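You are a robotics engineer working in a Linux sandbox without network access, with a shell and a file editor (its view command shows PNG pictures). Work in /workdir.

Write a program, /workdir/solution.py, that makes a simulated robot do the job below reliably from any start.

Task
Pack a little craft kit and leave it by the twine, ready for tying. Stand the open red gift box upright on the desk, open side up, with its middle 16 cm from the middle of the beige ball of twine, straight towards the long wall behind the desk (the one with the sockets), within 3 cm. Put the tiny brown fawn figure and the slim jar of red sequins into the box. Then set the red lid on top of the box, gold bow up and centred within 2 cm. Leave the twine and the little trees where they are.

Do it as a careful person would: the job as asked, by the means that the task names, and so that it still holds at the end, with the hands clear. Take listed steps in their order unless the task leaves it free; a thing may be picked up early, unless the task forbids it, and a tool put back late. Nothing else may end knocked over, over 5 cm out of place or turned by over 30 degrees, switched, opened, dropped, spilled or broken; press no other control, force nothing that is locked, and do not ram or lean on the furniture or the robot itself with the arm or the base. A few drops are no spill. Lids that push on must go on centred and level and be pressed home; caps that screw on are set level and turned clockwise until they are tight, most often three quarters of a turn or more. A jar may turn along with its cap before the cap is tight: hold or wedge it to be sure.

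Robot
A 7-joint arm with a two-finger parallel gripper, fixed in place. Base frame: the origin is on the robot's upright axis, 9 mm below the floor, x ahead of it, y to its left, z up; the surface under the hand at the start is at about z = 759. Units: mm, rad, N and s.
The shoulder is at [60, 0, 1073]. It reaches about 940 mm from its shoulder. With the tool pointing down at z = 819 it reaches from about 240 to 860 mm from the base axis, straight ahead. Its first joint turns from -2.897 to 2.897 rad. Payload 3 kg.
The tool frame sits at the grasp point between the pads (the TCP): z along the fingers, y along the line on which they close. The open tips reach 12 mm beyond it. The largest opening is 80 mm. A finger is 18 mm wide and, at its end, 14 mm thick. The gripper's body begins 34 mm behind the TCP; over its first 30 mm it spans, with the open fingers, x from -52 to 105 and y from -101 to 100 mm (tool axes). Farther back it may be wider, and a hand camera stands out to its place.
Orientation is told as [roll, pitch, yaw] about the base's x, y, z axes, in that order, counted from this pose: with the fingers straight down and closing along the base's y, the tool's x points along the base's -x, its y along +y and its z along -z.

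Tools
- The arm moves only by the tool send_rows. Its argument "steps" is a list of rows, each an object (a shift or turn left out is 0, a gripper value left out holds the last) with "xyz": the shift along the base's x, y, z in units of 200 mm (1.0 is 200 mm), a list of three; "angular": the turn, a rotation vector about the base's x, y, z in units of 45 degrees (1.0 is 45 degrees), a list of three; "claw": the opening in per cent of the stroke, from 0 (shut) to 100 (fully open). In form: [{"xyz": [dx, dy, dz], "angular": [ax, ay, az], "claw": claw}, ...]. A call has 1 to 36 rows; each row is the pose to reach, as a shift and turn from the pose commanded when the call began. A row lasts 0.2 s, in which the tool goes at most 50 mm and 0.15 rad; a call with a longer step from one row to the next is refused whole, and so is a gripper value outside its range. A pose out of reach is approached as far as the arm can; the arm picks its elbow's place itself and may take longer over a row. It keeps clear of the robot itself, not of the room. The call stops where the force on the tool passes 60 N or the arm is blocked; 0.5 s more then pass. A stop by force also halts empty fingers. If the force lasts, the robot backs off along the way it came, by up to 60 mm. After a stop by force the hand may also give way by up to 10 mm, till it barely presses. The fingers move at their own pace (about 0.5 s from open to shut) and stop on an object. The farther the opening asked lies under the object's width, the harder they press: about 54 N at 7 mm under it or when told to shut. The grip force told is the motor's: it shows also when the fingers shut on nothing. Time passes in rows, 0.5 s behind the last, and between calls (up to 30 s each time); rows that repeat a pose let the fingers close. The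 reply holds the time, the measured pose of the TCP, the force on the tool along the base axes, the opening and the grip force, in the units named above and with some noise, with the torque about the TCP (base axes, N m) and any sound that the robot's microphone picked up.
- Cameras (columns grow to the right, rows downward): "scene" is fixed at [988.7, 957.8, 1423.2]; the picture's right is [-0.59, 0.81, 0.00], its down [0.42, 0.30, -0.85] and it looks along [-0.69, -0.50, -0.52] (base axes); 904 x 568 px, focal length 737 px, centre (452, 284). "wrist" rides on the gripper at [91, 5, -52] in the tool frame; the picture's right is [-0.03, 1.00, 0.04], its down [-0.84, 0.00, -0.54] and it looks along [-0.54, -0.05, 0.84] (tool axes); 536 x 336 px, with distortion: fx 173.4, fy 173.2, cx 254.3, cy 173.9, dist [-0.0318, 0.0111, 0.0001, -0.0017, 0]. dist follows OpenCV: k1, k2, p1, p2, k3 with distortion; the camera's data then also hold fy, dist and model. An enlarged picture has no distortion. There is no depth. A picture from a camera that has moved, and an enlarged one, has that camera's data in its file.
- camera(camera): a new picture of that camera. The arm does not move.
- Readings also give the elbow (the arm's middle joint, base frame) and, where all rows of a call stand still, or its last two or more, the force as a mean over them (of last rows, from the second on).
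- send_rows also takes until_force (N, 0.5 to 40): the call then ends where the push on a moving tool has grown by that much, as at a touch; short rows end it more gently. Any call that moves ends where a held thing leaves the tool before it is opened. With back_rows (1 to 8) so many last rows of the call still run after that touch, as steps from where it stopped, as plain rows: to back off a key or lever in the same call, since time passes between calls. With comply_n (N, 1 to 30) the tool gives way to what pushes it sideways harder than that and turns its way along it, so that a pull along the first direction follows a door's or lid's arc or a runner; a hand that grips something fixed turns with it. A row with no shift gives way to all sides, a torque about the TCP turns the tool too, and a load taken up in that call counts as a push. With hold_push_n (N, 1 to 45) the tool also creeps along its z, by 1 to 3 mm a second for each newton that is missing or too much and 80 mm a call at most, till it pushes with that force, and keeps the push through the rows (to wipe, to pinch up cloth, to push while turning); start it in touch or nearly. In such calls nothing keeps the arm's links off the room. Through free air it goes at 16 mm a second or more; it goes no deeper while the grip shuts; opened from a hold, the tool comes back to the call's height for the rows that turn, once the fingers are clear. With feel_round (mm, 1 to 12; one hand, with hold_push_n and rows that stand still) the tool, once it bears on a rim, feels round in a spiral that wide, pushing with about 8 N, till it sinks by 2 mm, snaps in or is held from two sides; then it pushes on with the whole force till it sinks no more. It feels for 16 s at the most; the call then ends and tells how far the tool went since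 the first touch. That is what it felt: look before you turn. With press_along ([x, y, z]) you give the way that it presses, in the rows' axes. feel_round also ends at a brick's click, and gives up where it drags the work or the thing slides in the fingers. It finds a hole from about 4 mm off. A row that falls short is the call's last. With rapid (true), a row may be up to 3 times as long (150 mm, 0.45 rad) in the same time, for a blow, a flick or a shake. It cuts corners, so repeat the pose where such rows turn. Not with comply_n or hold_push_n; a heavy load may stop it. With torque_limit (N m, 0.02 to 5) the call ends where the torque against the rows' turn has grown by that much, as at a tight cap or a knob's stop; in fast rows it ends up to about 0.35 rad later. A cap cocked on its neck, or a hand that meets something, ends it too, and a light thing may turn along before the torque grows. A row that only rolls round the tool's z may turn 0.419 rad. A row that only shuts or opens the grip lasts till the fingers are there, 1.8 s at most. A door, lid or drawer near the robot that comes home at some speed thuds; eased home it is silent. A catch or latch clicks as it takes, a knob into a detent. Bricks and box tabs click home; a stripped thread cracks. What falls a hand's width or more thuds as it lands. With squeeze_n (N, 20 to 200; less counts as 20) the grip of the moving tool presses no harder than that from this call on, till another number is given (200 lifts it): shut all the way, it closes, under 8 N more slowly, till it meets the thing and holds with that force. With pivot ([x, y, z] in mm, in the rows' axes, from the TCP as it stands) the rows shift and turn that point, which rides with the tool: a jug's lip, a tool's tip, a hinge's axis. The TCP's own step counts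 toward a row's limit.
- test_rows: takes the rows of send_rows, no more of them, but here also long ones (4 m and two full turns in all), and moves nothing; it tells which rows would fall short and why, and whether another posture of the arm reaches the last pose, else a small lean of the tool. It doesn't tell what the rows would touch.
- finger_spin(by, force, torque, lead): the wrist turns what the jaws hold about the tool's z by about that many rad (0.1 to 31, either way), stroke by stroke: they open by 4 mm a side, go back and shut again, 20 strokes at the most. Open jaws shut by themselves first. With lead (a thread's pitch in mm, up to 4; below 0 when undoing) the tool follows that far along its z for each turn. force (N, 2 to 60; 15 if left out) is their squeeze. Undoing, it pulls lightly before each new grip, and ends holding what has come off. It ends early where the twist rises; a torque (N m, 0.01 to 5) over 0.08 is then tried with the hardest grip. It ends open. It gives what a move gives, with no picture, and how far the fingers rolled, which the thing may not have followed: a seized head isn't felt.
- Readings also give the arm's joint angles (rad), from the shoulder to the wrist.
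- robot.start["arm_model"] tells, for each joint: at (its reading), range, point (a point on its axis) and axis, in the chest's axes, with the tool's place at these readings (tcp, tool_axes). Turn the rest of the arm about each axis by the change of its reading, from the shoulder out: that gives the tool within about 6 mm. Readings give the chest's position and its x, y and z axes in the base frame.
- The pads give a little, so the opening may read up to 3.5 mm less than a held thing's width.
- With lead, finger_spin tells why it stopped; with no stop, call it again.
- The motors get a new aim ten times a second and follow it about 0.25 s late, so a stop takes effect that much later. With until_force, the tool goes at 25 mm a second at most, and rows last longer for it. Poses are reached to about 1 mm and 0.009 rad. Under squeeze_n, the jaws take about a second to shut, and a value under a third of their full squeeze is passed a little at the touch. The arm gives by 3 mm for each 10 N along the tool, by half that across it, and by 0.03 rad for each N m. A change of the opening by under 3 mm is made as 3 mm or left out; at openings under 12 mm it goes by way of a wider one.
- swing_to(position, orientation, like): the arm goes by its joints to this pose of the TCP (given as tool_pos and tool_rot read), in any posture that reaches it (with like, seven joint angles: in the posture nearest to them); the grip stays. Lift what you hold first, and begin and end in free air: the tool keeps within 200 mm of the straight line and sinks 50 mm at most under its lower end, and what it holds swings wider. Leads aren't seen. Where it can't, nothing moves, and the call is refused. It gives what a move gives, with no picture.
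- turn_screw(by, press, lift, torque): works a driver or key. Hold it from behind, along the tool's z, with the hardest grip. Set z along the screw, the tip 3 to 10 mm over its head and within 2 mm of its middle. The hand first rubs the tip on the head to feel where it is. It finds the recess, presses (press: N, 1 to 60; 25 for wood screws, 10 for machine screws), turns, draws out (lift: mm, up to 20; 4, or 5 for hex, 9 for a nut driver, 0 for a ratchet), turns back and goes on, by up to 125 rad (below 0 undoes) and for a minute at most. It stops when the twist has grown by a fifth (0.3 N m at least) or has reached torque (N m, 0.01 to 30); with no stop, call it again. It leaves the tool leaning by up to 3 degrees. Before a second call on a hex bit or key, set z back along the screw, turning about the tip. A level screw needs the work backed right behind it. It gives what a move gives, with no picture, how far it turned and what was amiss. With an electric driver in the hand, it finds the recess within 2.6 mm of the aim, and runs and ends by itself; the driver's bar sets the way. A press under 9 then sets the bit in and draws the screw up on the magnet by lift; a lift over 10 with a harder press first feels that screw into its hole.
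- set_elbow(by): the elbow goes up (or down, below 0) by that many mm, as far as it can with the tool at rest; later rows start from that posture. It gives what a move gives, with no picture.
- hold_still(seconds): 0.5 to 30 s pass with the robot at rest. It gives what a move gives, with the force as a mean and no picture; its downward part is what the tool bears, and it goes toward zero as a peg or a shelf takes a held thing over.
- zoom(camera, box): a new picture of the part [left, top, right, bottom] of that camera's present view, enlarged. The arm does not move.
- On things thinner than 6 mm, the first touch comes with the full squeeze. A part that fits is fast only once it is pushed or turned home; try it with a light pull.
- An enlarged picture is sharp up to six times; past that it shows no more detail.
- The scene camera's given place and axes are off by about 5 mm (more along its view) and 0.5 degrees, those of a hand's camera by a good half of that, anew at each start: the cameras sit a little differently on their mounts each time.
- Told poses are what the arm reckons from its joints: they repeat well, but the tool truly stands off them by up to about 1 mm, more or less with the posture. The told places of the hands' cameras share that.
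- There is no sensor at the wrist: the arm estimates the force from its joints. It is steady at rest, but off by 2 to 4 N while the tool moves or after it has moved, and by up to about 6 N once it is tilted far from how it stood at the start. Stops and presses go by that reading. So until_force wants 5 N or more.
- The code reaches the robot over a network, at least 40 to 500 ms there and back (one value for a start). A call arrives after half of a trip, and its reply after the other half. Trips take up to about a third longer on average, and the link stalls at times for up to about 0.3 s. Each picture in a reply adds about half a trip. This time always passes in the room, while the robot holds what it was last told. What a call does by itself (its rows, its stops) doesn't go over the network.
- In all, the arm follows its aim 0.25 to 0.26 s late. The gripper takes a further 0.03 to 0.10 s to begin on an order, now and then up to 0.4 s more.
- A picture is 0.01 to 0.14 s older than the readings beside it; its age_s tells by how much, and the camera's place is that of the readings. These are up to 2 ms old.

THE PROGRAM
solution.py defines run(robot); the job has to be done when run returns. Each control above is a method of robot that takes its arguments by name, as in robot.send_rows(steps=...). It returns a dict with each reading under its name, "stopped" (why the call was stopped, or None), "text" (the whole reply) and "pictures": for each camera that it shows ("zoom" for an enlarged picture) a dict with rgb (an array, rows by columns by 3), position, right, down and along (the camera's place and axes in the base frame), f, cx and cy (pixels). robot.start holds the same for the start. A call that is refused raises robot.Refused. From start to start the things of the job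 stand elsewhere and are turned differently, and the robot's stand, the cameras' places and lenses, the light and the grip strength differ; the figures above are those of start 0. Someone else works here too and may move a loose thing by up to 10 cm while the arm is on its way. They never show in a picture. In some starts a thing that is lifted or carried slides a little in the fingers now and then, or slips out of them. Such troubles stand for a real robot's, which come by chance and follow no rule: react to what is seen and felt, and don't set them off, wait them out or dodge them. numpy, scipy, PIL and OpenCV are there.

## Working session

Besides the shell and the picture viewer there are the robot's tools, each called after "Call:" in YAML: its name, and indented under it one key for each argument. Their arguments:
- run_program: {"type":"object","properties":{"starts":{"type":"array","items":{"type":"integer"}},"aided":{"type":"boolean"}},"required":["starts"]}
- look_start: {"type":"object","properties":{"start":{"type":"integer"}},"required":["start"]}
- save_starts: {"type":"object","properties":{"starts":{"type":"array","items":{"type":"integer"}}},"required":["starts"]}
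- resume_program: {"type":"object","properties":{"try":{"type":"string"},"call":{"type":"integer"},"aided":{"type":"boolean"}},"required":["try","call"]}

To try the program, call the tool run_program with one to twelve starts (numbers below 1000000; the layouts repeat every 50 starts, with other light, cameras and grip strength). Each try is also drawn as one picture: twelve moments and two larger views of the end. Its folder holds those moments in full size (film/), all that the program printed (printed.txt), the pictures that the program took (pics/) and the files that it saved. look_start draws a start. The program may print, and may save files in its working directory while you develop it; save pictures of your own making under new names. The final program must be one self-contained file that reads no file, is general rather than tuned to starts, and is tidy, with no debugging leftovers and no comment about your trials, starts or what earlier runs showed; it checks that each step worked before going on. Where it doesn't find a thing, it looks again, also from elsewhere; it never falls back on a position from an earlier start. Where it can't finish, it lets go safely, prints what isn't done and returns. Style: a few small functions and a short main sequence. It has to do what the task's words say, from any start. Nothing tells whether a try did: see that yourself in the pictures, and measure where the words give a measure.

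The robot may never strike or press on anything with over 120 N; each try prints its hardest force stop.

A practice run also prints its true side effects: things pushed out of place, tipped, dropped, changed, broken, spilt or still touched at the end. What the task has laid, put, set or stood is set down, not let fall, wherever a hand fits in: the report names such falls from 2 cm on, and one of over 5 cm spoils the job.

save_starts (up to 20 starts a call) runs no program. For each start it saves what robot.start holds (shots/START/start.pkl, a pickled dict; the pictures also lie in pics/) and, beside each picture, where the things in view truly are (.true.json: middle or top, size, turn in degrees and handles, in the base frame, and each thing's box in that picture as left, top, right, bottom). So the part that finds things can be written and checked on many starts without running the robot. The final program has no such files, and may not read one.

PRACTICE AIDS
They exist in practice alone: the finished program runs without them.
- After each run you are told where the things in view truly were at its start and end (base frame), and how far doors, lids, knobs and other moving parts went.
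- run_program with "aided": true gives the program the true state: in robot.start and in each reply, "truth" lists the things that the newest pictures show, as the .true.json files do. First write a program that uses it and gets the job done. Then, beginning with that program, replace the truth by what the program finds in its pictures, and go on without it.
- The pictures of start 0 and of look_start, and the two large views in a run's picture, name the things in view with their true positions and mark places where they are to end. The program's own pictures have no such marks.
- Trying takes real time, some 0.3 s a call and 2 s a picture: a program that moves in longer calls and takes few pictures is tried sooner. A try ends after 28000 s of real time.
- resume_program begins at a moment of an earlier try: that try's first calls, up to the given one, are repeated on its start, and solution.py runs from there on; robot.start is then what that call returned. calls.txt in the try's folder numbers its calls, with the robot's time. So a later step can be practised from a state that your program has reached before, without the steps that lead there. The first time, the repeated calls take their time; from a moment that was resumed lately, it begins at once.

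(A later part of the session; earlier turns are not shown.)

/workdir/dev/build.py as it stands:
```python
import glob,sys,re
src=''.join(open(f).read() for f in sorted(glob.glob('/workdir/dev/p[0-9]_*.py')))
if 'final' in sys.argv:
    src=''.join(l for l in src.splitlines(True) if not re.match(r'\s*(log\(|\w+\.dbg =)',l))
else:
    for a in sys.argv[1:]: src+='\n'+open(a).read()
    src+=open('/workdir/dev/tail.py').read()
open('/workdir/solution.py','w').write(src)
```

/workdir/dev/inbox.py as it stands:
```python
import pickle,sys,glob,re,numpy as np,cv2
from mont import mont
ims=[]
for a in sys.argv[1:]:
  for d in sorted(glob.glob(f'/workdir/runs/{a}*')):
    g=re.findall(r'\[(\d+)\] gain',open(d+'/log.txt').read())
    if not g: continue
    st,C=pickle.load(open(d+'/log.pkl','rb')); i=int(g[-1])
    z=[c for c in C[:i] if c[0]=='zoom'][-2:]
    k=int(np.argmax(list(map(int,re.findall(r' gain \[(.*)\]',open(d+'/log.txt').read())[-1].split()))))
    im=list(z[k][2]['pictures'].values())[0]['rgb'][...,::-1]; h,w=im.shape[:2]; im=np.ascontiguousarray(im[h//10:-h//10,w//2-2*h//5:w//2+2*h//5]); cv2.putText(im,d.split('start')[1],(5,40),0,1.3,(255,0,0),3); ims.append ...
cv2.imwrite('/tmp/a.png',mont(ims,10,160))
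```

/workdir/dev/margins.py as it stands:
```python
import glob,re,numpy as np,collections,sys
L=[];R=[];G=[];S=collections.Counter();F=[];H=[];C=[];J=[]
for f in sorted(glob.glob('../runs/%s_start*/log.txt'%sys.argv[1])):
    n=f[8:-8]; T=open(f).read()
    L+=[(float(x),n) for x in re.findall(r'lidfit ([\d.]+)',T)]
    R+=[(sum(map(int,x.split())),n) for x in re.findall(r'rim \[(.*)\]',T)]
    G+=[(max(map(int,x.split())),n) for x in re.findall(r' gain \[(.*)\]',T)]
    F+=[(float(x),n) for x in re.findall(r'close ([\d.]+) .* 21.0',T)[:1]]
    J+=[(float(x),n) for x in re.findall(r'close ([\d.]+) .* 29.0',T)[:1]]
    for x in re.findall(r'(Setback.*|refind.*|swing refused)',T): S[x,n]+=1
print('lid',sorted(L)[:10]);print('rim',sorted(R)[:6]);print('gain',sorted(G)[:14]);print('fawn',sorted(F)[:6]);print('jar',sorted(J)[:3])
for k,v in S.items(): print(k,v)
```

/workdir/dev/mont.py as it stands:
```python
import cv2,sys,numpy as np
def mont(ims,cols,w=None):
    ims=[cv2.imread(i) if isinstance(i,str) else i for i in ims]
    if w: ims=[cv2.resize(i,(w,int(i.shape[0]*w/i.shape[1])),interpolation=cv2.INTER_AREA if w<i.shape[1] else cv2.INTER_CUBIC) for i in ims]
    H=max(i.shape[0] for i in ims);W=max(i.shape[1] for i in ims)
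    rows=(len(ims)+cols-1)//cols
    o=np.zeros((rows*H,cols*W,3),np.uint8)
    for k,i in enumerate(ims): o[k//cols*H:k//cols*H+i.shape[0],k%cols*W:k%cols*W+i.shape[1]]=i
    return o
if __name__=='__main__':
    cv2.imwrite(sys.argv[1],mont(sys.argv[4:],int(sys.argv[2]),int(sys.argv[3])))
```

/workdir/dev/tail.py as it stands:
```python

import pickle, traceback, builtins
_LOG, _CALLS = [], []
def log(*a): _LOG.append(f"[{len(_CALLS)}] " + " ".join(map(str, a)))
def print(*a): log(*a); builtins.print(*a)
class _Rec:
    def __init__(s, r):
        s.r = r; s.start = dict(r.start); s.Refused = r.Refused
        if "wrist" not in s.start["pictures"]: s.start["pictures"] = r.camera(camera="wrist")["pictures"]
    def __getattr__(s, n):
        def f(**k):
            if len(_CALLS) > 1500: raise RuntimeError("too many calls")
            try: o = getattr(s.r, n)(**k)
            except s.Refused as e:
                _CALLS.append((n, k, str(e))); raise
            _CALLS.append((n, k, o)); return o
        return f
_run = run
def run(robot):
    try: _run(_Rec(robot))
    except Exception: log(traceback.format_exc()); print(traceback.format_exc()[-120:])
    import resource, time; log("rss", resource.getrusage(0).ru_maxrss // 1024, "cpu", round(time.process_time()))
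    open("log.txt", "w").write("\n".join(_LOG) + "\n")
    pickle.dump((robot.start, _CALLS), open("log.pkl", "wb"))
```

Call:
run_program:
  starts: [155,156,157,158,159,160,161,162,163,164]

```text
start 155: the program ran to its end; ended at 472 s after 303 calls; force stops 0; side effects: none; picture: runs/049_start155/film.png
truly, at the start (base frame, mm): gift box middle [540.0, 161.0, 795.0], turned -92.0 degrees; craft desk top [1202.0, 389.0, 747.0], turned 3.0 degrees; fawn figurine middle [369.0, 502.0, 761.0], turned 58.0 degrees; sequin jar middle [634.0, 617.0, 785.0], turned -14.0 degrees; box lid middle [562.0, -13.0, 773.0], turned 17.0 degrees; white pom-pom middle [435.0, 291.0, 752.0], turned 3.0 degrees; white pom-pom middle [447.0, 294.0, 752.0], turned 3.0 degrees; white pom-pom middle [456.0, 297.0, 752.0], turned 1.0 degrees; white pom-pom middle [466.0, 299.0, 752.0], turned 3.0 degrees; white pom-pom middle [475.0, 301.0, 752.0], turned 3.0 degrees; white pom-pom middle [432.0, 307.0, 752.0], turned 3.0 degrees
truly, at the end (base frame, mm): gift box middle [794.0, 250.0, 795.0], turned -87.0 degrees; box lid middle [795.0, 249.0, 844.0], turned 3.0 degrees; ball of twine middle [797.0, 95.0, 783.0], turned 3.0 degrees; white glue pot middle [908.0, 210.0, 770.0], turned -35.0 degrees; pine pick middle [666.0, 331.0, 764.0], turned 3.0 degrees; glitter snowflake middle [743.0, 363.0, 750.0], turned 178.0 degrees; small wood slice middle [1126.0, -71.0, 752.0], turned 3.0 degrees; pine pick middle [617.0, 338.0, 764.0], turned 3.0 degrees; sponge middle [922.0, 376.0, 763.0]; pine pick middle [696.0, 380.0, 764.0], turned 3.0 degrees; glitter snowflake middle [741.0, 398.0, 750.0], turned -28.0 degrees
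Setback: a thing slipped out of the fingers.
The kit is packed.

start 156: the program ran to its end; ended at 503 s after 292 calls; force stops 0; side effects: none; picture: runs/049_start156/film.png
truly, at the start (base frame, mm): gift box middle [280.0, 298.0, 796.0], turned -53.0 degrees; craft desk top [723.0, 968.0, 748.0], turned 40.0 degrees; sequin jar middle [117.0, 825.0, 786.0], turned 33.0 degrees; box lid middle [530.0, 242.0, 774.0], turned -55.0 degrees; white pom-pom middle [209.0, 487.0, 753.0], turned 40.0 degrees; white pom-pom middle [204.0, 479.0, 753.0], turned 40.0 degrees; white pom-pom middle [198.0, 471.0, 753.0], turned 40.0 degrees; white pom-pom middle [201.0, 491.0, 753.0], turned 40.0 degrees; white pom-pom middle [192.0, 464.0, 753.0], turned 40.0 degrees; neon yellow pom-pom middle [195.0, 499.0, 753.0], turned 40.0 degrees; white pom-pom middle [189.0, 473.0, 753.0], turned 40.0 degrees; white pom-pom middle [189.0, 491.0, 753.0], turned 40.0 degrees; white pom-pom middle [186.0, 456.0, 753.0], turned 40.0 degrees; white pom-pom middle [183.0, 466.0, 753.0], turned 40.0 degrees; white pom-pom middle [180.0, 448.0, 753.0], turned 39.0 degrees; white pom-pom middle [188.0, 506.0, 753.0], turned 40.0 degrees
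truly, at the end (base frame, mm): gift box middle [474.0, 562.0, 796.0], turned -51.0 degrees; box lid middle [475.0, 561.0, 845.0], turned -50.0 degrees; ball of twine middle [568.0, 439.0, 784.0], turned 40.0 degrees; white glue pot middle [650.0, 649.0, 771.0], turned 40.0 degrees; pine pick middle [334.0, 597.0, 765.0], turned 34.0 degrees; sponge middle [534.0, 734.0, 764.0]; glitter snowflake middle [399.0, 677.0, 751.0], turned 18.0 degrees; glitter snowflake middle [427.0, 707.0, 751.0], turned -128.0 degrees; small wood slice middle [936.0, 554.0, 753.0], turned 40.0 degrees; glitter snowflake middle [371.0, 673.0, 751.0], turned -145.0 degrees; pine pick middle [284.0, 578.0, 765.0], turned 40.0 degrees
Setback: the fingers missed the lid.
The kit is packed.

start 157: the program ran to its end; ended at 475 s after 260 calls; force stops 0; side effects: none; picture: runs/049_start157/film.png
truly, at the start (base frame, mm): gift box middle [399.0, 390.0, 806.0], turned 141.0 degrees; craft desk top [692.0, 1012.0, 757.0], turned 44.0 degrees; fawn figurine middle [33.0, 828.0, 772.0], turned -156.0 degrees; sequin jar middle [135.0, 815.0, 795.0], turned 59.0 degrees; box lid middle [537.0, 216.0, 783.0], turned 167.0 degrees; ball of twine middle [548.0, 418.0, 792.0], turned 44.0 degrees; white pom-pom middle [182.0, 431.0, 762.0], turned 44.0 degrees; white pom-pom middle [189.0, 441.0, 762.0], turned 44.0 degrees; white pom-pom middle [194.0, 449.0, 762.0], turned 44.0 degrees; white pom-pom middle [200.0, 457.0, 762.0], turned 44.0 degrees; white pom-pom middle [179.0, 441.0, 762.0], turned 44.0 degrees; white pom-pom middle [205.0, 465.0, 762.0], turned 44.0 degrees; white pom-pom middle [184.0, 449.0, 762.0], turned 44.0 degrees; white pom-pom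 middle [190.0, 458.0, 762.0], turned 44.0 degrees; white pom-pom middle [210.0, 473.0, 762.0], turned 44.0 degrees; white pom-pom middle [215.0, 481.0, 762.0], turned 44.0 degrees
truly, at the end (base frame, mm): gift box middle [443.0, 531.0, 806.0], turned 135.0 degrees; craft desk top [692.0, 1012.0, 757.0], turned 44.0 degrees; box lid middle [443.0, 530.0, 854.0], turned -135.0 degrees; ball of twine middle [548.0, 418.0, 792.0], turned 44.0 degrees; white glue pot middle [646.0, 688.0, 780.0], turned 44.0 degrees; pine pick middle [328.0, 615.0, 774.0], turned 44.0 degrees; pine pick middle [287.0, 587.0, 774.0], turned 44.0 degrees
The kit is packed.

start 158: the program ran to its end; ended at 828 s after 475 calls; force stops 0; side effects: none; picture: runs/049_start158/film.png
truly, at the start (base frame, mm): gift box middle [263.0, 412.0, 804.0], turned -105.0 degrees; fawn figurine middle [34.0, 899.0, 769.0], turned 64.0 degrees; sequin jar middle [81.0, 872.0, 794.0], turned 49.0 degrees; box lid middle [450.0, 226.0, 781.0], turned 116.0 degrees; wired craft berry middle [36.0, 598.0, 760.0], turned 53.0 degrees; wired craft berry middle [37.0, 592.0, 760.0], turned 94.0 degrees; wired craft berry middle [43.0, 576.0, 760.0], turned 154.0 degrees; tall green bottle-brush tree middle [-33.0, 704.0, 809.0], turned 45.0 degrees; wired craft berry middle [36.0, 605.0, 760.0], turned 31.0 degrees; wired craft berry middle [55.0, 579.0, 760.0], turned -20.0 degrees; wired craft berry middle [49.0, 598.0, 760.0], turned 32.0 degrees; wired craft berry middle [57.0, 575.0, 760.0], turned 124.0 degrees; wired craft berry middle [39.0, 610.0, 760.0], turned 5.0 degrees; wired craft berry middle [52.0, 593.0, 760.0], turned 119.0 degrees; berry zip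 bag middle [38.0, 615.0, 759.0]; wired craft berry middle [64.0, 589.0, 760.0], turned 99.0 degrees
truly, at the end (base frame, mm): gift box middle [406.0, 579.0, 804.0], turned -136.0 degrees; box lid middle [406.0, 579.0, 852.0], turned 44.0 degrees; ball of twine middle [511.0, 466.0, 792.0], turned 45.0 degrees; white glue pot middle [613.0, 749.0, 778.0], turned 45.0 degrees; pine pick middle [295.0, 675.0, 772.0], turned 45.0 degrees; pine pick middle [254.0, 647.0, 773.0], turned 45.0 degrees
The kit is packed.

start 159: the program ran to its end; ended at 911 s after 544 calls; force stops 0; side effects: none; picture: runs/049_start159/film.png
truly, at the start (base frame, mm): gift box middle [424.0, 97.0, 808.0], turned 6.0 degrees; craft desk top [1122.0, 361.0, 760.0], turned 6.0 degrees; fawn figurine middle [471.0, 611.0, 774.0], turned -120.0 degrees; sequin jar middle [538.0, 574.0, 798.0], turned -8.0 degrees; box lid middle [606.0, -228.0, 785.0], turned -175.0 degrees; tall green bottle-brush tree middle [352.0, 508.0, 808.0], turned 6.0 degrees; leaning frosted bottle-brush tree middle [401.0, 529.0, 806.0], turned 6.0 degrees; wired craft berry middle [349.0, 390.0, 764.0], turned -34.0 degrees; wired craft berry middle [343.0, 388.0, 764.0], turned -8.0 degrees; berry zip bag middle [351.0, 394.0, 763.0]; wired craft berry middle [350.0, 386.0, 764.0], turned -116.0 degrees; wired craft berry middle [339.0, 383.0, 764.0], turned 14.0 degrees; wired craft berry middle [349.0, 374.0, 764.0], turned -7.0 degrees; wired craft berry middle [336.0, 378.0, 764.0], turned 55.0 degrees; wired craft berry middle [357.0, 386.0, 764.0], turned -154.0 degrees; wired craft berry middle [355.0, 372.0, 764.0], turned -150.0 degrees
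truly, at the end (base frame, mm): gift box middle [555.0, 148.0, 808.0], turned 5.0 degrees; box lid middle [556.0, 148.0, 856.0], turned -175.0 degrees; ball of twine middle [561.0, -3.0, 793.0], turned 6.0 degrees; pine pick middle [589.0, 279.0, 776.0], turned 6.0 degrees; white pom-pom middle [426.0, 250.0, 764.0], turned 6.0 degrees; white pom-pom middle [417.0, 246.0, 765.0], turned 6.0 degrees; white pom-pom middle [408.0, 243.0, 764.0], turned 6.0 degrees; pine pick middle [539.0, 284.0, 776.0], turned 6.0 degrees; white pom-pom middle [390.0, 237.0, 764.0], turned 6.0 degrees; white pom-pom middle [380.0, 235.0, 765.0], turned 5.0 degrees; white pom-pom middle [421.0, 258.0, 764.0], turned 6.0 degrees; white pom-pom middle [413.0, 255.0, 764.0], turned 6.0 degrees; white pom-pom middle [401.0, 250.0, 764.0], turned 6.0 degrees; white pom-pom middle [392.0, 247.0, 764.0], turned 6.0 degrees; white pom-pom middle [360.0, 228.0, 765.0], turned 6.0 degrees; white pom-pom middle [383.0, 244.0, 764.0], turned 5.0 degrees
Setback: a thing slipped out of the fingers.
The kit is packed.

start 160: the program ran to its end; ended at 501 s after 259 calls; force stops 0; side effects: none; picture: runs/049_start160/film.png
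truly, at the start (base frame, mm): gift box middle [482.0, 82.0, 794.0], turned 4.0 degrees; craft desk top [1184.0, 332.0, 746.0], turned 4.0 degrees; fawn figurine middle [398.0, 539.0, 760.0], turned -89.0 degrees; sequin jar middle [625.0, 549.0, 784.0], turned 18.0 degrees; box lid middle [696.0, -185.0, 772.0], turned 165.0 degrees; tall green bottle-brush tree middle [418.0, 494.0, 796.0], turned 4.0 degrees; wired craft berry middle [402.0, 369.0, 751.0], turned 13.0 degrees; wired craft berry middle [399.0, 364.0, 751.0], turned 54.0 degrees; wired craft berry middle [406.0, 374.0, 751.0], turned -9.0 degrees; wired craft berry middle [412.0, 360.0, 751.0], turned -8.0 degrees; wired craft berry middle [403.0, 338.0, 751.0], turned 84.0 degrees; wired craft berry middle [411.0, 354.0, 751.0], turned 79.0 degrees; berry zip bag middle [414.0, 380.0, 749.0]; wired craft berry middle [413.0, 372.0, 751.0], turned -117.0 degrees; wired craft berry middle [418.0, 358.0, 751.0], turned -151.0 degrees; wired craft berry middle [425.0, 348.0, 751.0], turned 76.0 degrees
truly, at the end (base frame, mm): gift box middle [646.0, 137.0, 794.0], turned 5.0 degrees; craft desk top [1184.0, 332.0, 746.0], turned 4.0 degrees; box lid middle [646.0, 137.0, 842.0], turned -176.0 degrees; ball of twine middle [653.0, -17.0, 783.0], turned 4.0 degrees; pine pick middle [650.0, 261.0, 763.0], turned 4.0 degrees; white glue pot middle [941.0, 113.0, 769.0], turned 4.0 degrees; pine pick middle [601.0, 266.0, 762.0], turned 4.0 degrees; glitter snowflake middle [771.0, 246.0, 747.0], turned 23.0 degrees; white pom-pom middle [487.0, 235.0, 751.0], turned 4.0 degrees; white pom-pom middle [469.0, 228.0, 751.0], turned 5.0 degrees; white pom-pom middle [482.0, 243.0, 750.0], turned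 4.0 degrees; white pom-pom middle [473.0, 240.0, 750.0], turned 4.0 degrees; white pom-pom middle [441.0, 220.0, 751.0], turned 4.0 degrees; white pom-pom middle [462.0, 235.0, 751.0], turned 5.0 degrees; neon yellow pom-pom middle [483.0, 253.0, 751.0], turned 4.0 degrees; white pom-pom middle [473.0, 250.0, 751.0], turned 4.0 degrees
The kit is packed.

start 161: the program ran to its end; ended at 439 s after 254 calls; force stops 0; side effects: none; picture: runs/049_start161/film.png
truly, at the start (base frame, mm): gift box middle [299.0, 297.0, 802.0], turned 123.0 degrees; fawn figurine middle [29.0, 495.0, 768.0], turned 13.0 degrees; sequin jar middle [153.0, 764.0, 792.0], turned 24.0 degrees; box lid middle [388.0, 107.0, 780.0], turned -155.0 degrees; wired craft berry middle [86.0, 481.0, 758.0], turned 149.0 degrees; wired craft berry middle [81.0, 498.0, 758.0], turned 88.0 degrees; wired craft berry middle [80.0, 504.0, 758.0], turned 47.0 degrees; wired craft berry middle [98.0, 483.0, 758.0], turned -25.0 degrees; wired craft berry middle [99.0, 479.0, 758.0], turned 118.0 degrees; wired craft berry middle [81.0, 511.0, 758.0], turned 26.0 degrees; wired craft berry middle [94.0, 502.0, 758.0], turned 26.0 degrees; wired craft berry middle [96.0, 497.0, 758.0], turned 113.0 degrees; wired craft berry middle [107.0, 492.0, 758.0], turned 93.0 degrees; wired craft berry middle [74.0, 521.0, 758.0], turned 29.0 degrees; wired craft berry middle [85.0, 516.0, 758.0], turned -1.0 degrees; wired craft berry middle [111.0, 499.0, 758.0], turned 111.0 degrees
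truly, at the end (base frame, mm): gift box middle [435.0, 450.0, 802.0], turned 129.0 degrees; box lid middle [436.0, 450.0, 850.0], turned -141.0 degrees; ball of twine middle [527.0, 328.0, 786.0], turned 39.0 degrees; white glue pot middle [610.0, 573.0, 777.0], turned 56.0 degrees; pine pick middle [346.0, 557.0, 771.0], turned 39.0 degrees; pine pick middle [302.0, 533.0, 771.0], turned 39.0 degrees; white pom-pom middle [227.0, 442.0, 759.0], turned 39.0 degrees; white pom-pom middle [222.0, 434.0, 759.0], turned 39.0 degrees; white pom-pom middle [216.0, 427.0, 758.0], turned 39.0 degrees; white pom-pom middle [210.0, 419.0, 758.0], turned 39.0 degrees
The kit is packed.

start 162: the program ran to its end; ended at 591 s after 291 calls; force stops 0; side effects: none; picture: runs/049_start162/film.png
truly, at the start (base frame, mm): gift box middle [480.0, -14.0, 802.0], turned -4.0 degrees; craft desk top [1208.0, 236.0, 753.0], turned 0.0 degrees; fawn figurine middle [577.0, 398.0, 767.0], turned 19.0 degrees; sequin jar middle [667.0, 498.0, 791.0], turned 1.0 degrees; box lid middle [521.0, -204.0, 779.0], turned 128.0 degrees; pom-pom zip bag middle [464.0, 237.0, 757.0]; berry zip bag middle [445.0, 347.0, 757.0]; tinsel pipe cleaner middle [506.0, 303.0, 759.0]; tinsel pipe cleaner middle [503.0, 304.0, 756.0]; tinsel pipe cleaner middle [523.0, 298.0, 761.0]; tinsel pipe cleaner middle [505.0, 329.0, 759.0]; tinsel pipe cleaner middle [522.0, 318.0, 757.0]; tinsel pipe cleaner middle [533.0, 302.0, 756.0]
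truly, at the end (base frame, mm): gift box middle [762.0, 69.0, 802.0], turned 0.0 degrees; craft desk top [1208.0, 236.0, 753.0], turned 0.0 degrees; box lid middle [762.0, 70.0, 850.0], turned -180.0 degrees; ball of twine middle [754.0, -83.0, 791.0], turned 0.0 degrees; white glue pot middle [947.0, 37.0, 776.0], turned 0.0 degrees; pine pick middle [670.0, 209.0, 771.0], turned 0.0 degrees; small wood slice middle [1106.0, -219.0, 759.0], turned 0.0 degrees; pine pick middle [621.0, 218.0, 770.0], turned 0.0 degrees
Setback: the fingers missed the lid.
The kit is packed.

start 163: the program ran to its end; ended at 810 s after 476 calls; force stops 0; side effects: none; picture: runs/049_start163/film.png
truly, at the start (base frame, mm): gift box middle [418.0, 408.0, 792.0], turned 52.0 degrees; craft desk top [700.0, 1033.0, 743.0], turned 42.0 degrees; fawn figurine middle [146.0, 895.0, 758.0], turned 31.0 degrees; sequin jar middle [105.0, 860.0, 781.0], turned 31.0 degrees; box lid middle [567.0, 254.0, 769.0], turned -51.0 degrees
truly, at the end (base frame, mm): gift box middle [509.0, 624.0, 792.0], turned 42.0 degrees; craft desk top [700.0, 1033.0, 743.0], turned 42.0 degrees; box lid middle [509.0, 624.0, 840.0], turned -48.0 degrees; ball of twine middle [613.0, 507.0, 776.0], turned 42.0 degrees; white glue pot middle [663.0, 711.0, 766.0], turned 75.0 degrees; small wood slice middle [933.0, 630.0, 749.0], turned 42.0 degrees; sponge middle [527.0, 795.0, 760.0]; glitter snowflake middle [399.0, 736.0, 746.0], turned 31.0 degrees; pine pick middle [322.0, 649.0, 760.0], turned 42.0 degrees
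Setback: a thing slipped out of the fingers.
The kit is packed.

start 164: the program ran to its end; ended at 429 s after 258 calls; force stops 0; side effects: none; picture: runs/049_start164/film.png
truly, at the start (base frame, mm): gift box middle [345.0, 405.0, 798.0], turned 33.0 degrees; craft desk top [639.0, 1026.0, 750.0], turned 42.0 degrees; fawn figurine middle [102.0, 889.0, 764.0], turned 157.0 degrees; sequin jar middle [44.0, 848.0, 788.0], turned 42.0 degrees; box lid middle [551.0, 241.0, 775.0], turned -127.0 degrees; white pom-pom middle [109.0, 464.0, 754.0], turned 42.0 degrees; white pom-pom middle [115.0, 473.0, 754.0], turned 42.0 degrees; white pom-pom middle [121.0, 482.0, 755.0], turned 42.0 degrees; light green pom-pom middle [82.0, 498.0, 755.0], turned 42.0 degrees; white pom-pom middle [127.0, 490.0, 754.0], turned 42.0 degrees; dark green pom-pom middle [74.0, 507.0, 755.0], turned 42.0 degrees; white pom-pom middle [133.0, 497.0, 754.0], turned 42.0 degrees; white pom-pom middle [118.0, 508.0, 755.0], turned 42.0 degrees; neon yellow pom-pom middle [90.0, 516.0, 755.0], turned 42.0 degrees; white pom-pom middle [138.0, 505.0, 755.0], turned 43.0 degrees; pom-pom zip bag middle [90.0, 524.0, 753.0]
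truly, at the end (base frame, mm): gift box middle [453.0, 634.0, 798.0], turned 42.0 degrees; box lid middle [453.0, 633.0, 846.0], turned -138.0 degrees; ball of twine middle [551.0, 517.0, 782.0], turned 42.0 degrees; white glue pot middle [582.0, 703.0, 772.0], turned 42.0 degrees; small wood slice middle [872.0, 622.0, 755.0], turned 42.0 degrees; glitter snowflake middle [352.0, 695.0, 751.0], turned 52.0 degrees; pine pick middle [261.0, 642.0, 767.0], turned 42.0 degrees; sponge middle [435.0, 821.0, 766.0]
The kit is packed.
```

```bash
cd /workdir/dev; python3 margins.py 049; python3 inbox.py 049; grep -v "feel\|grip\|again" ../runs/049_start159/log.txt | cut -c1-130 | sed -n 14,90p
```

```text
lid [(0.31, '049_start155'), (0.82, '049_start160'), (0.84, '049_start155'), (0.84, '049_start157'), (0.84, '049_start157'), (0.84, '049_start160'), (0.85, '049_start155'), (0.85, '049_start155'), (0.85, '049_start156'), (0.85, '049_start156')]
rim [(73, '049_start155'), (74, '049_start164'), (76, '049_start157'), (77, '049_start161'), (88, '049_start159'), (96, '049_start158')]
gain [(0, '049_start159'), (0, '049_start163'), (63, '049_start161'), (72, '049_start159'), (73, '049_start158'), (73, '049_start162'), (77, '049_start160'), (78, '049_start155'), (81, '049_start163'), (88, '049_start156'), (103, '049_start164'), (109, '049_start157'), (214, '049_start162'), (263, '049_start164')]
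fawn [(0.51, '049_start163'), (0.52, '049_start157'), (0.53, '049_start156'), (0.56, '049_start155'), (0.59, '049_start158'), (0.6, '049_start162')]
jar [(0.8, '049_start164'), (0.86, '049_start161'), (0.88, '049_start159')]
('Setback: a thing slipped out of the fingers.', '049_start155') 1
('refind', '049_start155') 1
('Setback: the fingers missed the lid.', '049_start156') 1
('Setback: a thing slipped out of the fingers.', '049_start159') 1
('Setback: the fingers missed the lid.', '049_start162') 1
('Setback: a thing slipped out of the fingers.', '049_start163') 1
[130] Setback: a thing slipped out of the fingers.
[139] gain [0 0]
[143] twine [560.3  -3.9 825.2]
[147] box [545.9 154.3 857.4] 5.5
[183] cand 0.67 was 0.05 close 0.73 [323.  87.  14.] 74.0 60
[191] bare 155.0
[199] cap [np.float32(0.31), np.float32(0.0)]
[199] slant gap -289.3 [504. 747.   0.]
[199] grasp gap 12.4 mid [0. 0. 6.] lean 1 roll -0.01 along 0.21
[247] cand 0.23 was 0.00 close 0.35 [213. 446.  75.] 0.0 29.0
[251] cand 0.23 was 0.00 close 0.05 [314. 561.  14.] 11.0 60
[255] cand 0.18 was 0.11 close 0.13 [209. 521.  75.] 0.0 29.0
[259] cand 0.16 was 0.02 close 0.08 [213. 564.  14.] 63.0 60
[263] cand 0.12 was 0.00 close 0.08 [254. 554.  75.] 0.0 29.0
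[294] cand 0.59 was -0.00 close 0.77 [489. 767.  14.] 74.0 60
[300] bare 95.0
[306] cap [np.float32(0.25), np.float32(0.01)]
[306] slant gap 10.0 [466. 627.   0.]
[358] cand 0.23 was 0.00 close 0.35 [213. 446.  75.] 0.0 29.0
[362] cand 0.23 was 0.00 close 0.05 [286. 565.  75.] 0.0 29.0
[366] cand 0.19 was 0.10 close 0.14 [209. 523.  75.] 0.0 29.0
[370] cand 0.17 was 0.01 close 0.04 [240. 556.  75.] 0.0 29.0
[374] cand 0.13 was 0.02 close 0.08 [219. 572.  14.] 149.0 60
[405] cand 0.48 was 0.00 close 0.69 [464. 626.  75.] 0.0 29.0
[405] grasp gap 26.4 mid [-0. -0.  6.] lean 0 roll 0.00 along 0.62
[405] release rise [0.] z [ 0.01 -0.   -1.  ] [ 38.  -8. -25.]
[405] lift 25 [-46.  24.   0.]
[417] rim [30 26  2 30]
[428] gain [684 421]
[432] twine [560.3  -3.9 825.2]
[436] box [546.3 154.2 857.7] 5.5
[472] cand 0.37 was 0.39 close 0.62 [228.  45.  16.] 63.0 21.0
[472] grasp gap 10.3 mid [-0.  0.  2.] lean 15 roll 0.07 along 0.36
[472] grasp gap 10.3 mid [-0. -0.  2.] lean 15 roll 0.07 along 0.38
[472] release rise [50.] z [-0. -0. -1.] [ -1.  -4. -34.]
[472] lift 70 [  15. -154.    0.]
[487] rim [25 30 30 30]
[497] gain [61 72]
[503] lidfit 0.86 [606.31, -228.14, 788.22, 0.09, -0.01, 0.05]
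[503] lid [ 606.3 -228.1  788.2] 4.9
[507] twine [560.3  -3.9 825.2]
[511] box [546.1 154.3 858. ] 5.5
[517] lidfit 0.86 [606.23, -228.07, 788.66, 0.09, -0.01, 0.06]
[517] lid [ 606.2 -228.1  788.7] 5.0
[517] lid plan 14.9 [ 0.  0. -1.] 0.01
[526] held [0.6 1.4 1.3] -0.2 68.3
[540] lidfit 0.85 [555.61, 147.37, 861.18, 0.11, 0.02, 0.03]
[540] lid [555.6 147.4 861.2] 6.0
[544] twine [560.3  -3.9 825.2]
[544] closed [10.9 -8.   4.9]
[544] The kit is packed.
[544] rss 383 cpu 75
```

View /tmp/a.png

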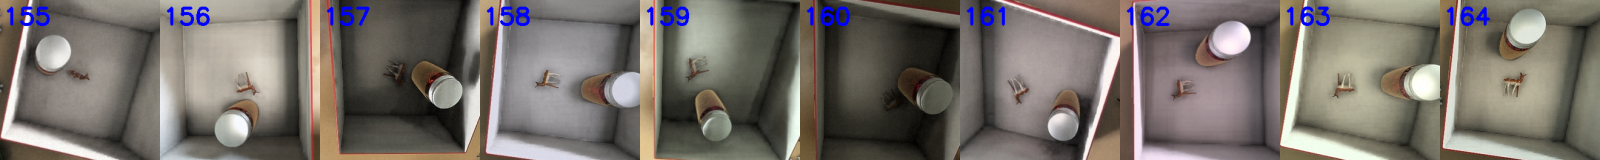

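```bash
cd /workdir/dev; python3 build.py final; python3 unused.py ../solution.py; grep -n "open(\|pickle\|truth\|dbg\|_CALLS\| log(\|print(" ../solution.py; grep -n "#" ../solution.py | cut -c1-140; cd /workdir; python3 -c "import solution"; rm -rf __pycache__; md5sum solution.py; cp solution.py /tmp/solution_final_a.py
```

```text
unused top ['run']
outline unused {'_eye'}
square_outline unused {'_eye'}
916:    def in_the_open(self, place):
928:            arm.move(self.in_the_open(arm.place))
929:            arm.swing(self.in_the_open(place), axes)
1103:    bench.travel(bench.in_the_open(above), axes)
1305:            print(f"Setback: {setback}.")
1314:            print("Not done: " + "; ".join(name for name, _ in STEPS[index:]) + ".")
1316:    print("The kit is packed.")
18:# Nominal sizes, where the fits begin.
27:CELL = 2.5    # of the maps of obstacles
28:LEAST_GAP = -4.0    # below zero because those maps overstate the things
29:TRIES, STROKES = 8, 10    # at most: tries of a step, pushes at a fawn that the hand can't get at
32:Lid = namedtuple("Lid", "top yaw tilt")    # yaw: across the flat ribbon; tilt: a level rotation vector
33:Small = namedtuple("Small", "middle yaw length width")    # its part to be gripped, seen from above
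34:Grasp = namedtuple("Grasp", "place axes opening gap load")    # load: a block round the thing, in the tool frame
41:# ---------------------------------------------------------------- geometry
114:# ---------------------------------------------------------------- pictures
295:# ---------------------------------------------------------------- finding things
502:# ---------------------------------------------------------------- planning
747:# ---------------------------------------------------------------- the arm
754:        self.taken_from = None    # while it holds a thing, the pose in which it took it
843:# ---------------------------------------------------------------- looking round
848:    # Where the camera stands for a scan: along the wall and off it.
855:        self.packed, self.underway = {}, {}    # by name, the poses in which things are let go in the box
857:        self.covered = np.array(False)    # the part of the box's floor that was hidden at the last look
1056:# ---------------------------------------------------------------- the steps
0ba1e24fbf05515106d79458a75e887a  solution.py
```

Call:
run_program:
  starts: [40,41,42,43,44,45,46,47,48,49]

```text
start 40: the program ran to its end; ended at 410 s after 267 calls; force stops 0; side effects: none; picture: runs/050_start40/film.png
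truly, at the start (base frame, mm): gift box middle [397.0, 438.0, 806.0], turned 129.0 degrees; craft desk top [711.0, 978.0, 757.0], turned 42.0 degrees; fawn figurine middle [35.0, 812.0, 771.0], turned 85.0 degrees; sequin jar middle [115.0, 812.0, 795.0], turned 40.0 degrees; box lid middle [485.0, 257.0, 783.0], turned -38.0 degrees; white pom-pom middle [199.0, 454.0, 762.0], turned 42.0 degrees; white pom-pom middle [194.0, 446.0, 762.0], turned 42.0 degrees; white pom-pom middle [187.0, 438.0, 762.0], turned 42.0 degrees; white pom-pom middle [205.0, 462.0, 762.0], turned 42.0 degrees; white pom-pom middle [210.0, 469.0, 762.0], turned 42.0 degrees; white pom-pom middle [182.0, 430.0, 762.0], turned 42.0 degrees; white pom-pom middle [175.0, 421.0, 762.0], turned 42.0 degrees; white pom-pom middle [215.0, 478.0, 762.0], turned 42.0 degrees; white pom-pom middle [184.0, 447.0, 762.0], turned 42.0 degrees; white pom-pom middle [190.0, 456.0, 762.0], turned 42.0 degrees; white pom-pom middle [196.0, 463.0, 762.0], turned 42.0 degrees
truly, at the end (base frame, mm): gift box middle [490.0, 611.0, 806.0], turned 132.0 degrees; box lid middle [490.0, 610.0, 854.0], turned 41.0 degrees; ball of twine middle [587.0, 492.0, 793.0], turned 42.0 degrees; white glue pot middle [650.0, 655.0, 780.0], turned 42.0 degrees; sponge middle [520.0, 761.0, 773.0]; pine pick middle [329.0, 597.0, 774.0], turned 42.0 degrees; small wood slice middle [940.0, 571.0, 763.0], turned 42.0 degrees; glitter snowflake middle [370.0, 670.0, 760.0], turned -143.0 degrees; glitter snowflake middle [426.0, 739.0, 758.0], turned -155.0 degrees; pine pick middle [287.0, 572.0, 774.0], turned 42.0 degrees; pine pick middle [322.0, 654.0, 775.0], turned 42.0 degrees
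The kit is packed.

start 41: the program ran to its end; ended at 445 s after 269 calls; force stops 0; side effects: none; picture: runs/050_start41/film.png
truly, at the start (base frame, mm): gift box middle [358.0, 446.0, 805.0], turned 135.0 degrees; craft desk top [681.0, 1028.0, 757.0], turned 42.0 degrees; fawn figurine middle [45.0, 862.0, 772.0], turned -87.0 degrees; sequin jar middle [119.0, 857.0, 795.0], turned 35.0 degrees; box lid middle [494.0, 268.0, 783.0], turned 126.0 degrees; ball of twine middle [592.0, 500.0, 790.0], turned 42.0 degrees
truly, at the end (base frame, mm): gift box middle [492.0, 617.0, 805.0], turned 133.0 degrees; craft desk top [681.0, 1028.0, 757.0], turned 42.0 degrees; box lid middle [492.0, 617.0, 854.0], turned 132.0 degrees; ball of twine middle [592.0, 500.0, 790.0], turned 42.0 degrees; white glue pot middle [621.0, 706.0, 780.0], turned 42.0 degrees; small wood slice middle [911.0, 623.0, 762.0], turned 42.0 degrees; sponge middle [499.0, 789.0, 773.0]; glitter snowflake middle [377.0, 695.0, 758.0], turned 174.0 degrees
The kit is packed.

start 42: the program ran to its end; ended at 445 s after 298 calls; force stops 0; side effects: none; picture: runs/050_start42/film.png
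truly, at the start (base frame, mm): gift box middle [238.0, 343.0, 807.0], turned -136.0 degrees; craft desk top [678.0, 1021.0, 759.0], turned 42.0 degrees; fawn figurine middle [100.0, 719.0, 772.0], turned 61.0 degrees; sequin jar middle [87.0, 855.0, 797.0], turned 60.0 degrees; box lid middle [387.0, 227.0, 785.0], turned 158.0 degrees; pom-pom zip bag middle [124.0, 524.0, 763.0]; tinsel pipe cleaner middle [103.0, 597.0, 765.0]; tinsel pipe cleaner middle [108.0, 600.0, 761.0]; tinsel pipe cleaner middle [135.0, 621.0, 764.0]; tinsel pipe cleaner middle [132.0, 619.0, 762.0]; pine pick middle [253.0, 615.0, 776.0], turned 42.0 degrees; pine pick middle [210.0, 640.0, 777.0], turned 42.0 degrees; tinsel pipe cleaner middle [93.0, 620.0, 765.0]; tinsel pipe cleaner middle [111.0, 624.0, 762.0]; tinsel pipe cleaner middle [141.0, 637.0, 761.0]; tinsel pipe cleaner middle [160.0, 647.0, 761.0]
truly, at the end (base frame, mm): gift box middle [395.0, 550.0, 807.0], turned -138.0 degrees; box lid middle [396.0, 549.0, 855.0], turned -138.0 degrees; ball of twine middle [495.0, 432.0, 793.0], turned 42.0 degrees; white glue pot middle [588.0, 702.0, 782.0], turned 15.0 degrees; pine pick middle [296.0, 641.0, 775.0], turned 42.0 degrees; pine pick middle [253.0, 615.0, 776.0], turned 42.0 degrees
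Setback: a thing slipped out of the fingers.
The kit is packed.

start 43: the program ran to its end; ended at 518 s after 308 calls; force stops 0; side effects: none; picture: runs/050_start43/film.png
truly, at the start (base frame, mm): gift box middle [492.0, -1.0, 796.0], turned 69.0 degrees; craft desk top [1173.0, 236.0, 748.0], turned -3.0 degrees; fawn figurine middle [488.0, 579.0, 762.0], turned -116.0 degrees; sequin jar middle [662.0, 510.0, 786.0], turned 12.0 degrees; box lid middle [415.0, -218.0, 774.0], turned 42.0 degrees; white pom-pom middle [421.0, 220.0, 753.0], turned -3.0 degrees; white pom-pom middle [431.0, 222.0, 753.0], turned -3.0 degrees; white pom-pom middle [411.0, 219.0, 753.0], turned -3.0 degrees; white pom-pom middle [440.0, 223.0, 753.0], turned -3.0 degrees; white pom-pom middle [400.0, 217.0, 753.0], turned -3.0 degrees; white pom-pom middle [450.0, 225.0, 753.0], turned -3.0 degrees; white pom-pom middle [459.0, 226.0, 753.0], turned -3.0 degrees; white pom-pom middle [425.0, 229.0, 753.0], turned -3.0 degrees; white pom-pom middle [405.0, 226.0, 753.0], turned -3.0 degrees; white pom-pom middle [434.0, 231.0, 753.0], turned -3.0 degrees; white pom-pom middle [414.0, 227.0, 752.0], turned -3.0 degrees
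truly, at the end (base frame, mm): gift box middle [633.0, 93.0, 796.0], turned 86.0 degrees; box lid middle [632.0, 92.0, 845.0], turned -3.0 degrees; ball of twine middle [622.0, -60.0, 780.0], turned -3.0 degrees; white glue pot middle [879.0, 77.0, 771.0], turned -16.0 degrees; pine pick middle [645.0, 225.0, 765.0], turned 6.0 degrees; pine pick middle [585.0, 245.0, 765.0], turned -3.0 degrees; white pom-pom middle [468.0, 229.0, 753.0], turned -3.0 degrees
Setback: a thing slipped out of the fingers.
The kit is packed.

start 44: the program ran to its end; ended at 769 s after 440 calls; force stops 0; side effects: none; picture: runs/050_start44/film.png
truly, at the start (base frame, mm): gift box middle [406.0, 302.0, 798.0], turned 47.0 degrees; craft desk top [795.0, 991.0, 750.0], turned 40.0 degrees; fawn figurine middle [211.0, 893.0, 764.0], turned -81.0 degrees; sequin jar middle [197.0, 838.0, 788.0], turned 36.0 degrees; box lid middle [650.0, 192.0, 776.0], turned -77.0 degrees; white pom-pom middle [277.0, 487.0, 755.0], turned 40.0 degrees; white pom-pom middle [283.0, 495.0, 755.0], turned 40.0 degrees; white pom-pom middle [288.0, 503.0, 755.0], turned 40.0 degrees; white pom-pom middle [271.0, 480.0, 755.0], turned 40.0 degrees; white pom-pom middle [265.0, 472.0, 754.0], turned 40.0 degrees; white pom-pom middle [259.0, 464.0, 755.0], turned 40.0 degrees; white pom-pom middle [261.0, 482.0, 755.0], turned 40.0 degrees; white pom-pom middle [256.0, 474.0, 755.0], turned 40.0 degrees; white pom-pom middle [253.0, 457.0, 755.0], turned 40.0 degrees; white pom-pom middle [257.0, 491.0, 755.0], turned 40.0 degrees; white pom-pom middle [268.0, 507.0, 755.0], turned 40.0 degrees
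truly, at the end (base frame, mm): gift box middle [501.0, 522.0, 798.0], turned 40.0 degrees; box lid middle [500.0, 522.0, 847.0], turned -140.0 degrees; ball of twine middle [594.0, 399.0, 787.0], turned 40.0 degrees; white glue pot middle [751.0, 671.0, 773.0], turned 61.0 degrees; pine pick middle [405.0, 620.0, 767.0], turned 40.0 degrees; pine pick middle [361.0, 595.0, 767.0], turned 40.0 degrees; white pom-pom middle [288.0, 503.0, 755.0], turned 40.0 degrees; white pom-pom middle [283.0, 495.0, 755.0], turned 40.0 degrees
Setback: the fingers missed the lid.
The kit is packed.

start 45: the program ran to its end; ended at 416 s after 258 calls; force stops 0; side effects: none; picture: runs/050_start45/film.png
truly, at the start (base frame, mm): gift box middle [287.0, 314.0, 790.0], turned 134.0 degrees; craft desk top [698.0, 1010.0, 742.0], turned 44.0 degrees; fawn figurine middle [27.0, 780.0, 756.0], turned 96.0 degrees; sequin jar middle [133.0, 822.0, 780.0], turned 41.0 degrees; box lid middle [627.0, 246.0, 767.0], turned 55.0 degrees; wired craft berry middle [78.0, 519.0, 746.0], turned 153.0 degrees; wired craft berry middle [91.0, 518.0, 746.0], turned 123.0 degrees; wired craft berry middle [71.0, 535.0, 746.0], turned 93.0 degrees; wired craft berry middle [89.0, 522.0, 746.0], turned -21.0 degrees; wired craft berry middle [71.0, 541.0, 746.0], turned 52.0 degrees; wired craft berry middle [87.0, 536.0, 746.0], turned 118.0 degrees; wired craft berry middle [84.0, 541.0, 746.0], turned 31.0 degrees; wired craft berry middle [98.0, 532.0, 746.0], turned 98.0 degrees; wired craft berry middle [70.0, 548.0, 746.0], turned 30.0 degrees; dark green pom-pom middle [147.0, 475.0, 747.0], turned 44.0 degrees; wired craft berry middle [74.0, 553.0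, 746.0], turned 4.0 degrees
truly, at the end (base frame, mm): gift box middle [384.0, 467.0, 790.0], turned 133.0 degrees; box lid middle [385.0, 467.0, 838.0], turned 43.0 degrees; ball of twine middle [488.0, 354.0, 774.0], turned 44.0 degrees; pine pick middle [350.0, 609.0, 759.0], turned 58.0 degrees; white pom-pom middle [217.0, 483.0, 746.0], turned 44.0 degrees; white pom-pom middle [222.0, 492.0, 746.0], turned 44.0 degrees; white pom-pom middle [212.0, 475.0, 746.0], turned 44.0 degrees; white pom-pom middle [206.0, 467.0, 746.0], turned 44.0 degrees; white pom-pom middle [201.0, 459.0, 746.0], turned 44.0 degrees; white pom-pom middle [195.0, 451.0, 747.0], turned 44.0 degrees; white pom-pom middle [190.0, 443.0, 747.0], turned 44.0 degrees; pine pick middle [289.0, 588.0, 758.0], turned 44.0 degrees; white pom-pom middle [183.0, 433.0, 747.0], turned 44.0 degrees; white pom-pom middle [208.0, 487.0, 746.0], turned 44.0 degrees; white pom-pom middle [202.0, 476.0, 746.0], turned 44.0 degrees; white pom-pom middle [213.0, 495.0, 746.0], turned 44.0 degrees
The kit is packed.

start 46: the program ran to its end; ended at 499 s after 267 calls; force stops 0; side effects: none; picture: runs/050_start46/film.png
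truly, at the start (base frame, mm): gift box middle [530.0, -37.0, 801.0], turned 176.0 degrees; craft desk top [1160.0, 251.0, 753.0], turned 1.0 degrees; fawn figurine middle [659.0, 535.0, 767.0], turned -57.0 degrees; sequin jar middle [614.0, 513.0, 791.0], turned 0.0 degrees; box lid middle [491.0, -253.0, 779.0], turned 166.0 degrees; white pom-pom middle [390.0, 184.0, 758.0], turned 1.0 degrees; pom-pom zip bag middle [416.0, 240.0, 757.0]; tinsel pipe cleaner middle [522.0, 234.0, 755.0]; tinsel pipe cleaner middle [453.0, 303.0, 757.0]; tinsel pipe cleaner middle [455.0, 308.0, 755.0]; pine pick middle [573.0, 223.0, 769.0], turned 1.0 degrees; tinsel pipe cleaner middle [485.0, 306.0, 756.0]; tinsel pipe cleaner middle [456.0, 332.0, 759.0]; tinsel pipe cleaner middle [507.0, 305.0, 758.0]; pine pick middle [558.0, 271.0, 770.0], turned 1.0 degrees; tinsel pipe cleaner middle [487.0, 324.0, 760.0]
truly, at the end (base frame, mm): gift box middle [719.0, 68.0, 801.0], turned -179.0 degrees; craft desk top [1160.0, 251.0, 753.0], turned 1.0 degrees; box lid middle [719.0, 67.0, 850.0], turned -179.0 degrees; ball of twine middle [715.0, -86.0, 785.0], turned 1.0 degrees; white glue pot middle [881.0, 0.0, 776.0], turned 47.0 degrees; pine pick middle [641.0, 194.0, 770.0], turned -1.0 degrees; small wood slice middle [1066.0, -205.0, 758.0], turned 1.0 degrees
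The kit is packed.

start 47: the program ran to its end; ended at 465 s after 270 calls; force stops 0; side effects: none; picture: runs/050_start47/film.png
truly, at the start (base frame, mm): gift box middle [558.0, 96.0, 799.0], turned 91.0 degrees; craft desk top [1203.0, 413.0, 751.0], turned 6.0 degrees; fawn figurine middle [363.0, 555.0, 764.0], turned 27.0 degrees; sequin jar middle [625.0, 617.0, 789.0], turned -6.0 degrees; box lid middle [683.0, -128.0, 777.0], turned -171.0 degrees; white pom-pom middle [442.0, 280.0, 756.0], turned 6.0 degrees; white pom-pom middle [445.0, 290.0, 756.0], turned 6.0 degrees; white pom-pom middle [462.0, 287.0, 756.0], turned 5.0 degrees; white pom-pom middle [447.0, 299.0, 756.0], turned 6.0 degrees; white pom-pom middle [481.0, 292.0, 756.0], turned 6.0 degrees; light green pom-pom middle [441.0, 323.0, 756.0], turned 6.0 degrees; white pom-pom middle [476.0, 310.0, 756.0], turned 6.0 degrees; white pom-pom middle [499.0, 298.0, 756.0], turned 6.0 degrees; neon yellow pom-pom middle [458.0, 323.0, 756.0], turned 6.0 degrees; white pom-pom middle [494.0, 307.0, 756.0], turned 6.0 degrees; white pom-pom middle [508.0, 302.0, 756.0], turned 6.0 degrees
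truly, at the end (base frame, mm): gift box middle [835.0, 217.0, 799.0], turned 95.0 degrees; craft desk top [1203.0, 413.0, 751.0], turned 6.0 degrees; box lid middle [836.0, 217.0, 848.0], turned -175.0 degrees; ball of twine middle [845.0, 66.0, 786.0], turned 6.0 degrees; white glue pot middle [989.0, 173.0, 774.0], turned 42.0 degrees; small wood slice middle [1148.0, -50.0, 756.0], turned 6.0 degrees; glitter snowflake middle [821.0, 337.0, 752.0], turned -54.0 degrees; pine pick middle [681.0, 312.0, 768.0], turned -11.0 degrees; glitter snowflake middle [746.0, 366.0, 754.0], turned -180.0 degrees; sponge middle [919.0, 374.0, 767.0]
The kit is packed.

start 48: the program ran to its end; ended at 449 s after 264 calls; force stops 0; side effects: none; picture: runs/050_start48/film.png
truly, at the start (base frame, mm): gift box middle [462.0, 132.0, 808.0], turned 6.0 degrees; craft desk top [1157.0, 403.0, 760.0], turned 6.0 degrees; fawn figurine middle [629.0, 612.0, 774.0], turned 19.0 degrees; sequin jar middle [572.0, 611.0, 798.0], turned -3.0 degrees; box lid middle [591.0, -32.0, 786.0], turned -155.0 degrees; white pom-pom middle [417.0, 269.0, 765.0], turned 6.0 degrees; white pom-pom middle [426.0, 272.0, 765.0], turned 6.0 degrees; white pom-pom middle [407.0, 266.0, 765.0], turned 6.0 degrees; white pom-pom middle [435.0, 275.0, 765.0], turned 6.0 degrees; white pom-pom middle [397.0, 263.0, 765.0], turned 6.0 degrees; white pom-pom middle [445.0, 278.0, 765.0], turned 6.0 degrees; white pom-pom middle [454.0, 281.0, 765.0], turned 6.0 degrees; white pom-pom middle [419.0, 279.0, 765.0], turned 6.0 degrees; white pom-pom middle [400.0, 272.0, 765.0], turned 6.0 degrees; white pom-pom middle [429.0, 282.0, 765.0], turned 6.0 degrees; white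 pom-pom middle [463.0, 285.0, 765.0], turned 6.0 degrees
truly, at the end (base frame, mm): gift box middle [759.0, 212.0, 808.0], turned 6.0 degrees; craft desk top [1157.0, 403.0, 760.0], turned 6.0 degrees; box lid middle [760.0, 212.0, 857.0], turned -174.0 degrees; ball of twine middle [765.0, 58.0, 796.0], turned 6.0 degrees; white glue pot middle [920.0, 176.0, 783.0], turned 6.0 degrees; small wood slice middle [1106.0, -60.0, 765.0], turned 6.0 degrees; pine pick middle [625.0, 316.0, 777.0], turned 6.0 degrees; glitter snowflake middle [700.0, 352.0, 763.0], turned -179.0 degrees; pine pick middle [575.0, 320.0, 777.0], turned 6.0 degrees
The kit is packed.

start 49: the program ran to its end; ended at 625 s after 337 calls; force stops 0; side effects: none; picture: runs/050_start49/film.png
truly, at the start (base frame, mm): gift box middle [356.0, 360.0, 791.0], turned 40.0 degrees; craft desk top [781.0, 974.0, 743.0], turned 40.0 degrees; fawn figurine middle [31.0, 594.0, 756.0], turned -166.0 degrees; sequin jar middle [214.0, 822.0, 781.0], turned 49.0 degrees; box lid middle [551.0, 252.0, 769.0], turned 105.0 degrees; white pom-pom middle [242.0, 449.0, 748.0], turned 40.0 degrees; white pom-pom middle [254.0, 464.0, 748.0], turned 40.0 degrees; white pom-pom middle [248.0, 457.0, 748.0], turned 40.0 degrees; white pom-pom middle [260.0, 472.0, 748.0], turned 40.0 degrees; white pom-pom middle [236.0, 441.0, 748.0], turned 40.0 degrees; white pom-pom middle [266.0, 480.0, 748.0], turned 40.0 degrees; white pom-pom middle [245.0, 466.0, 748.0], turned 40.0 degrees; white pom-pom middle [229.0, 432.0, 748.0], turned 40.0 degrees; white pom-pom middle [239.0, 458.0, 748.0], turned 40.0 degrees; white pom-pom middle [251.0, 473.0, 748.0], turned 40.0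 degrees; white pom-pom middle [227.0, 442.0, 748.0], turned 40.0 degrees
truly, at the end (base frame, mm): gift box middle [526.0, 520.0, 791.0], turned 40.0 degrees; craft desk top [781.0, 974.0, 743.0], turned 40.0 degrees; box lid middle [526.0, 519.0, 840.0], turned 40.0 degrees; ball of twine middle [616.0, 400.0, 780.0], turned 40.0 degrees; white glue pot middle [697.0, 606.0, 766.0], turned 42.0 degrees; pine pick middle [388.0, 604.0, 760.0], turned 40.0 degrees; pine pick middle [345.0, 579.0, 760.0], turned 40.0 degrees
Setback: a thing slipped out of the fingers.
Setback: the lid did not go on.
The kit is packed.
```

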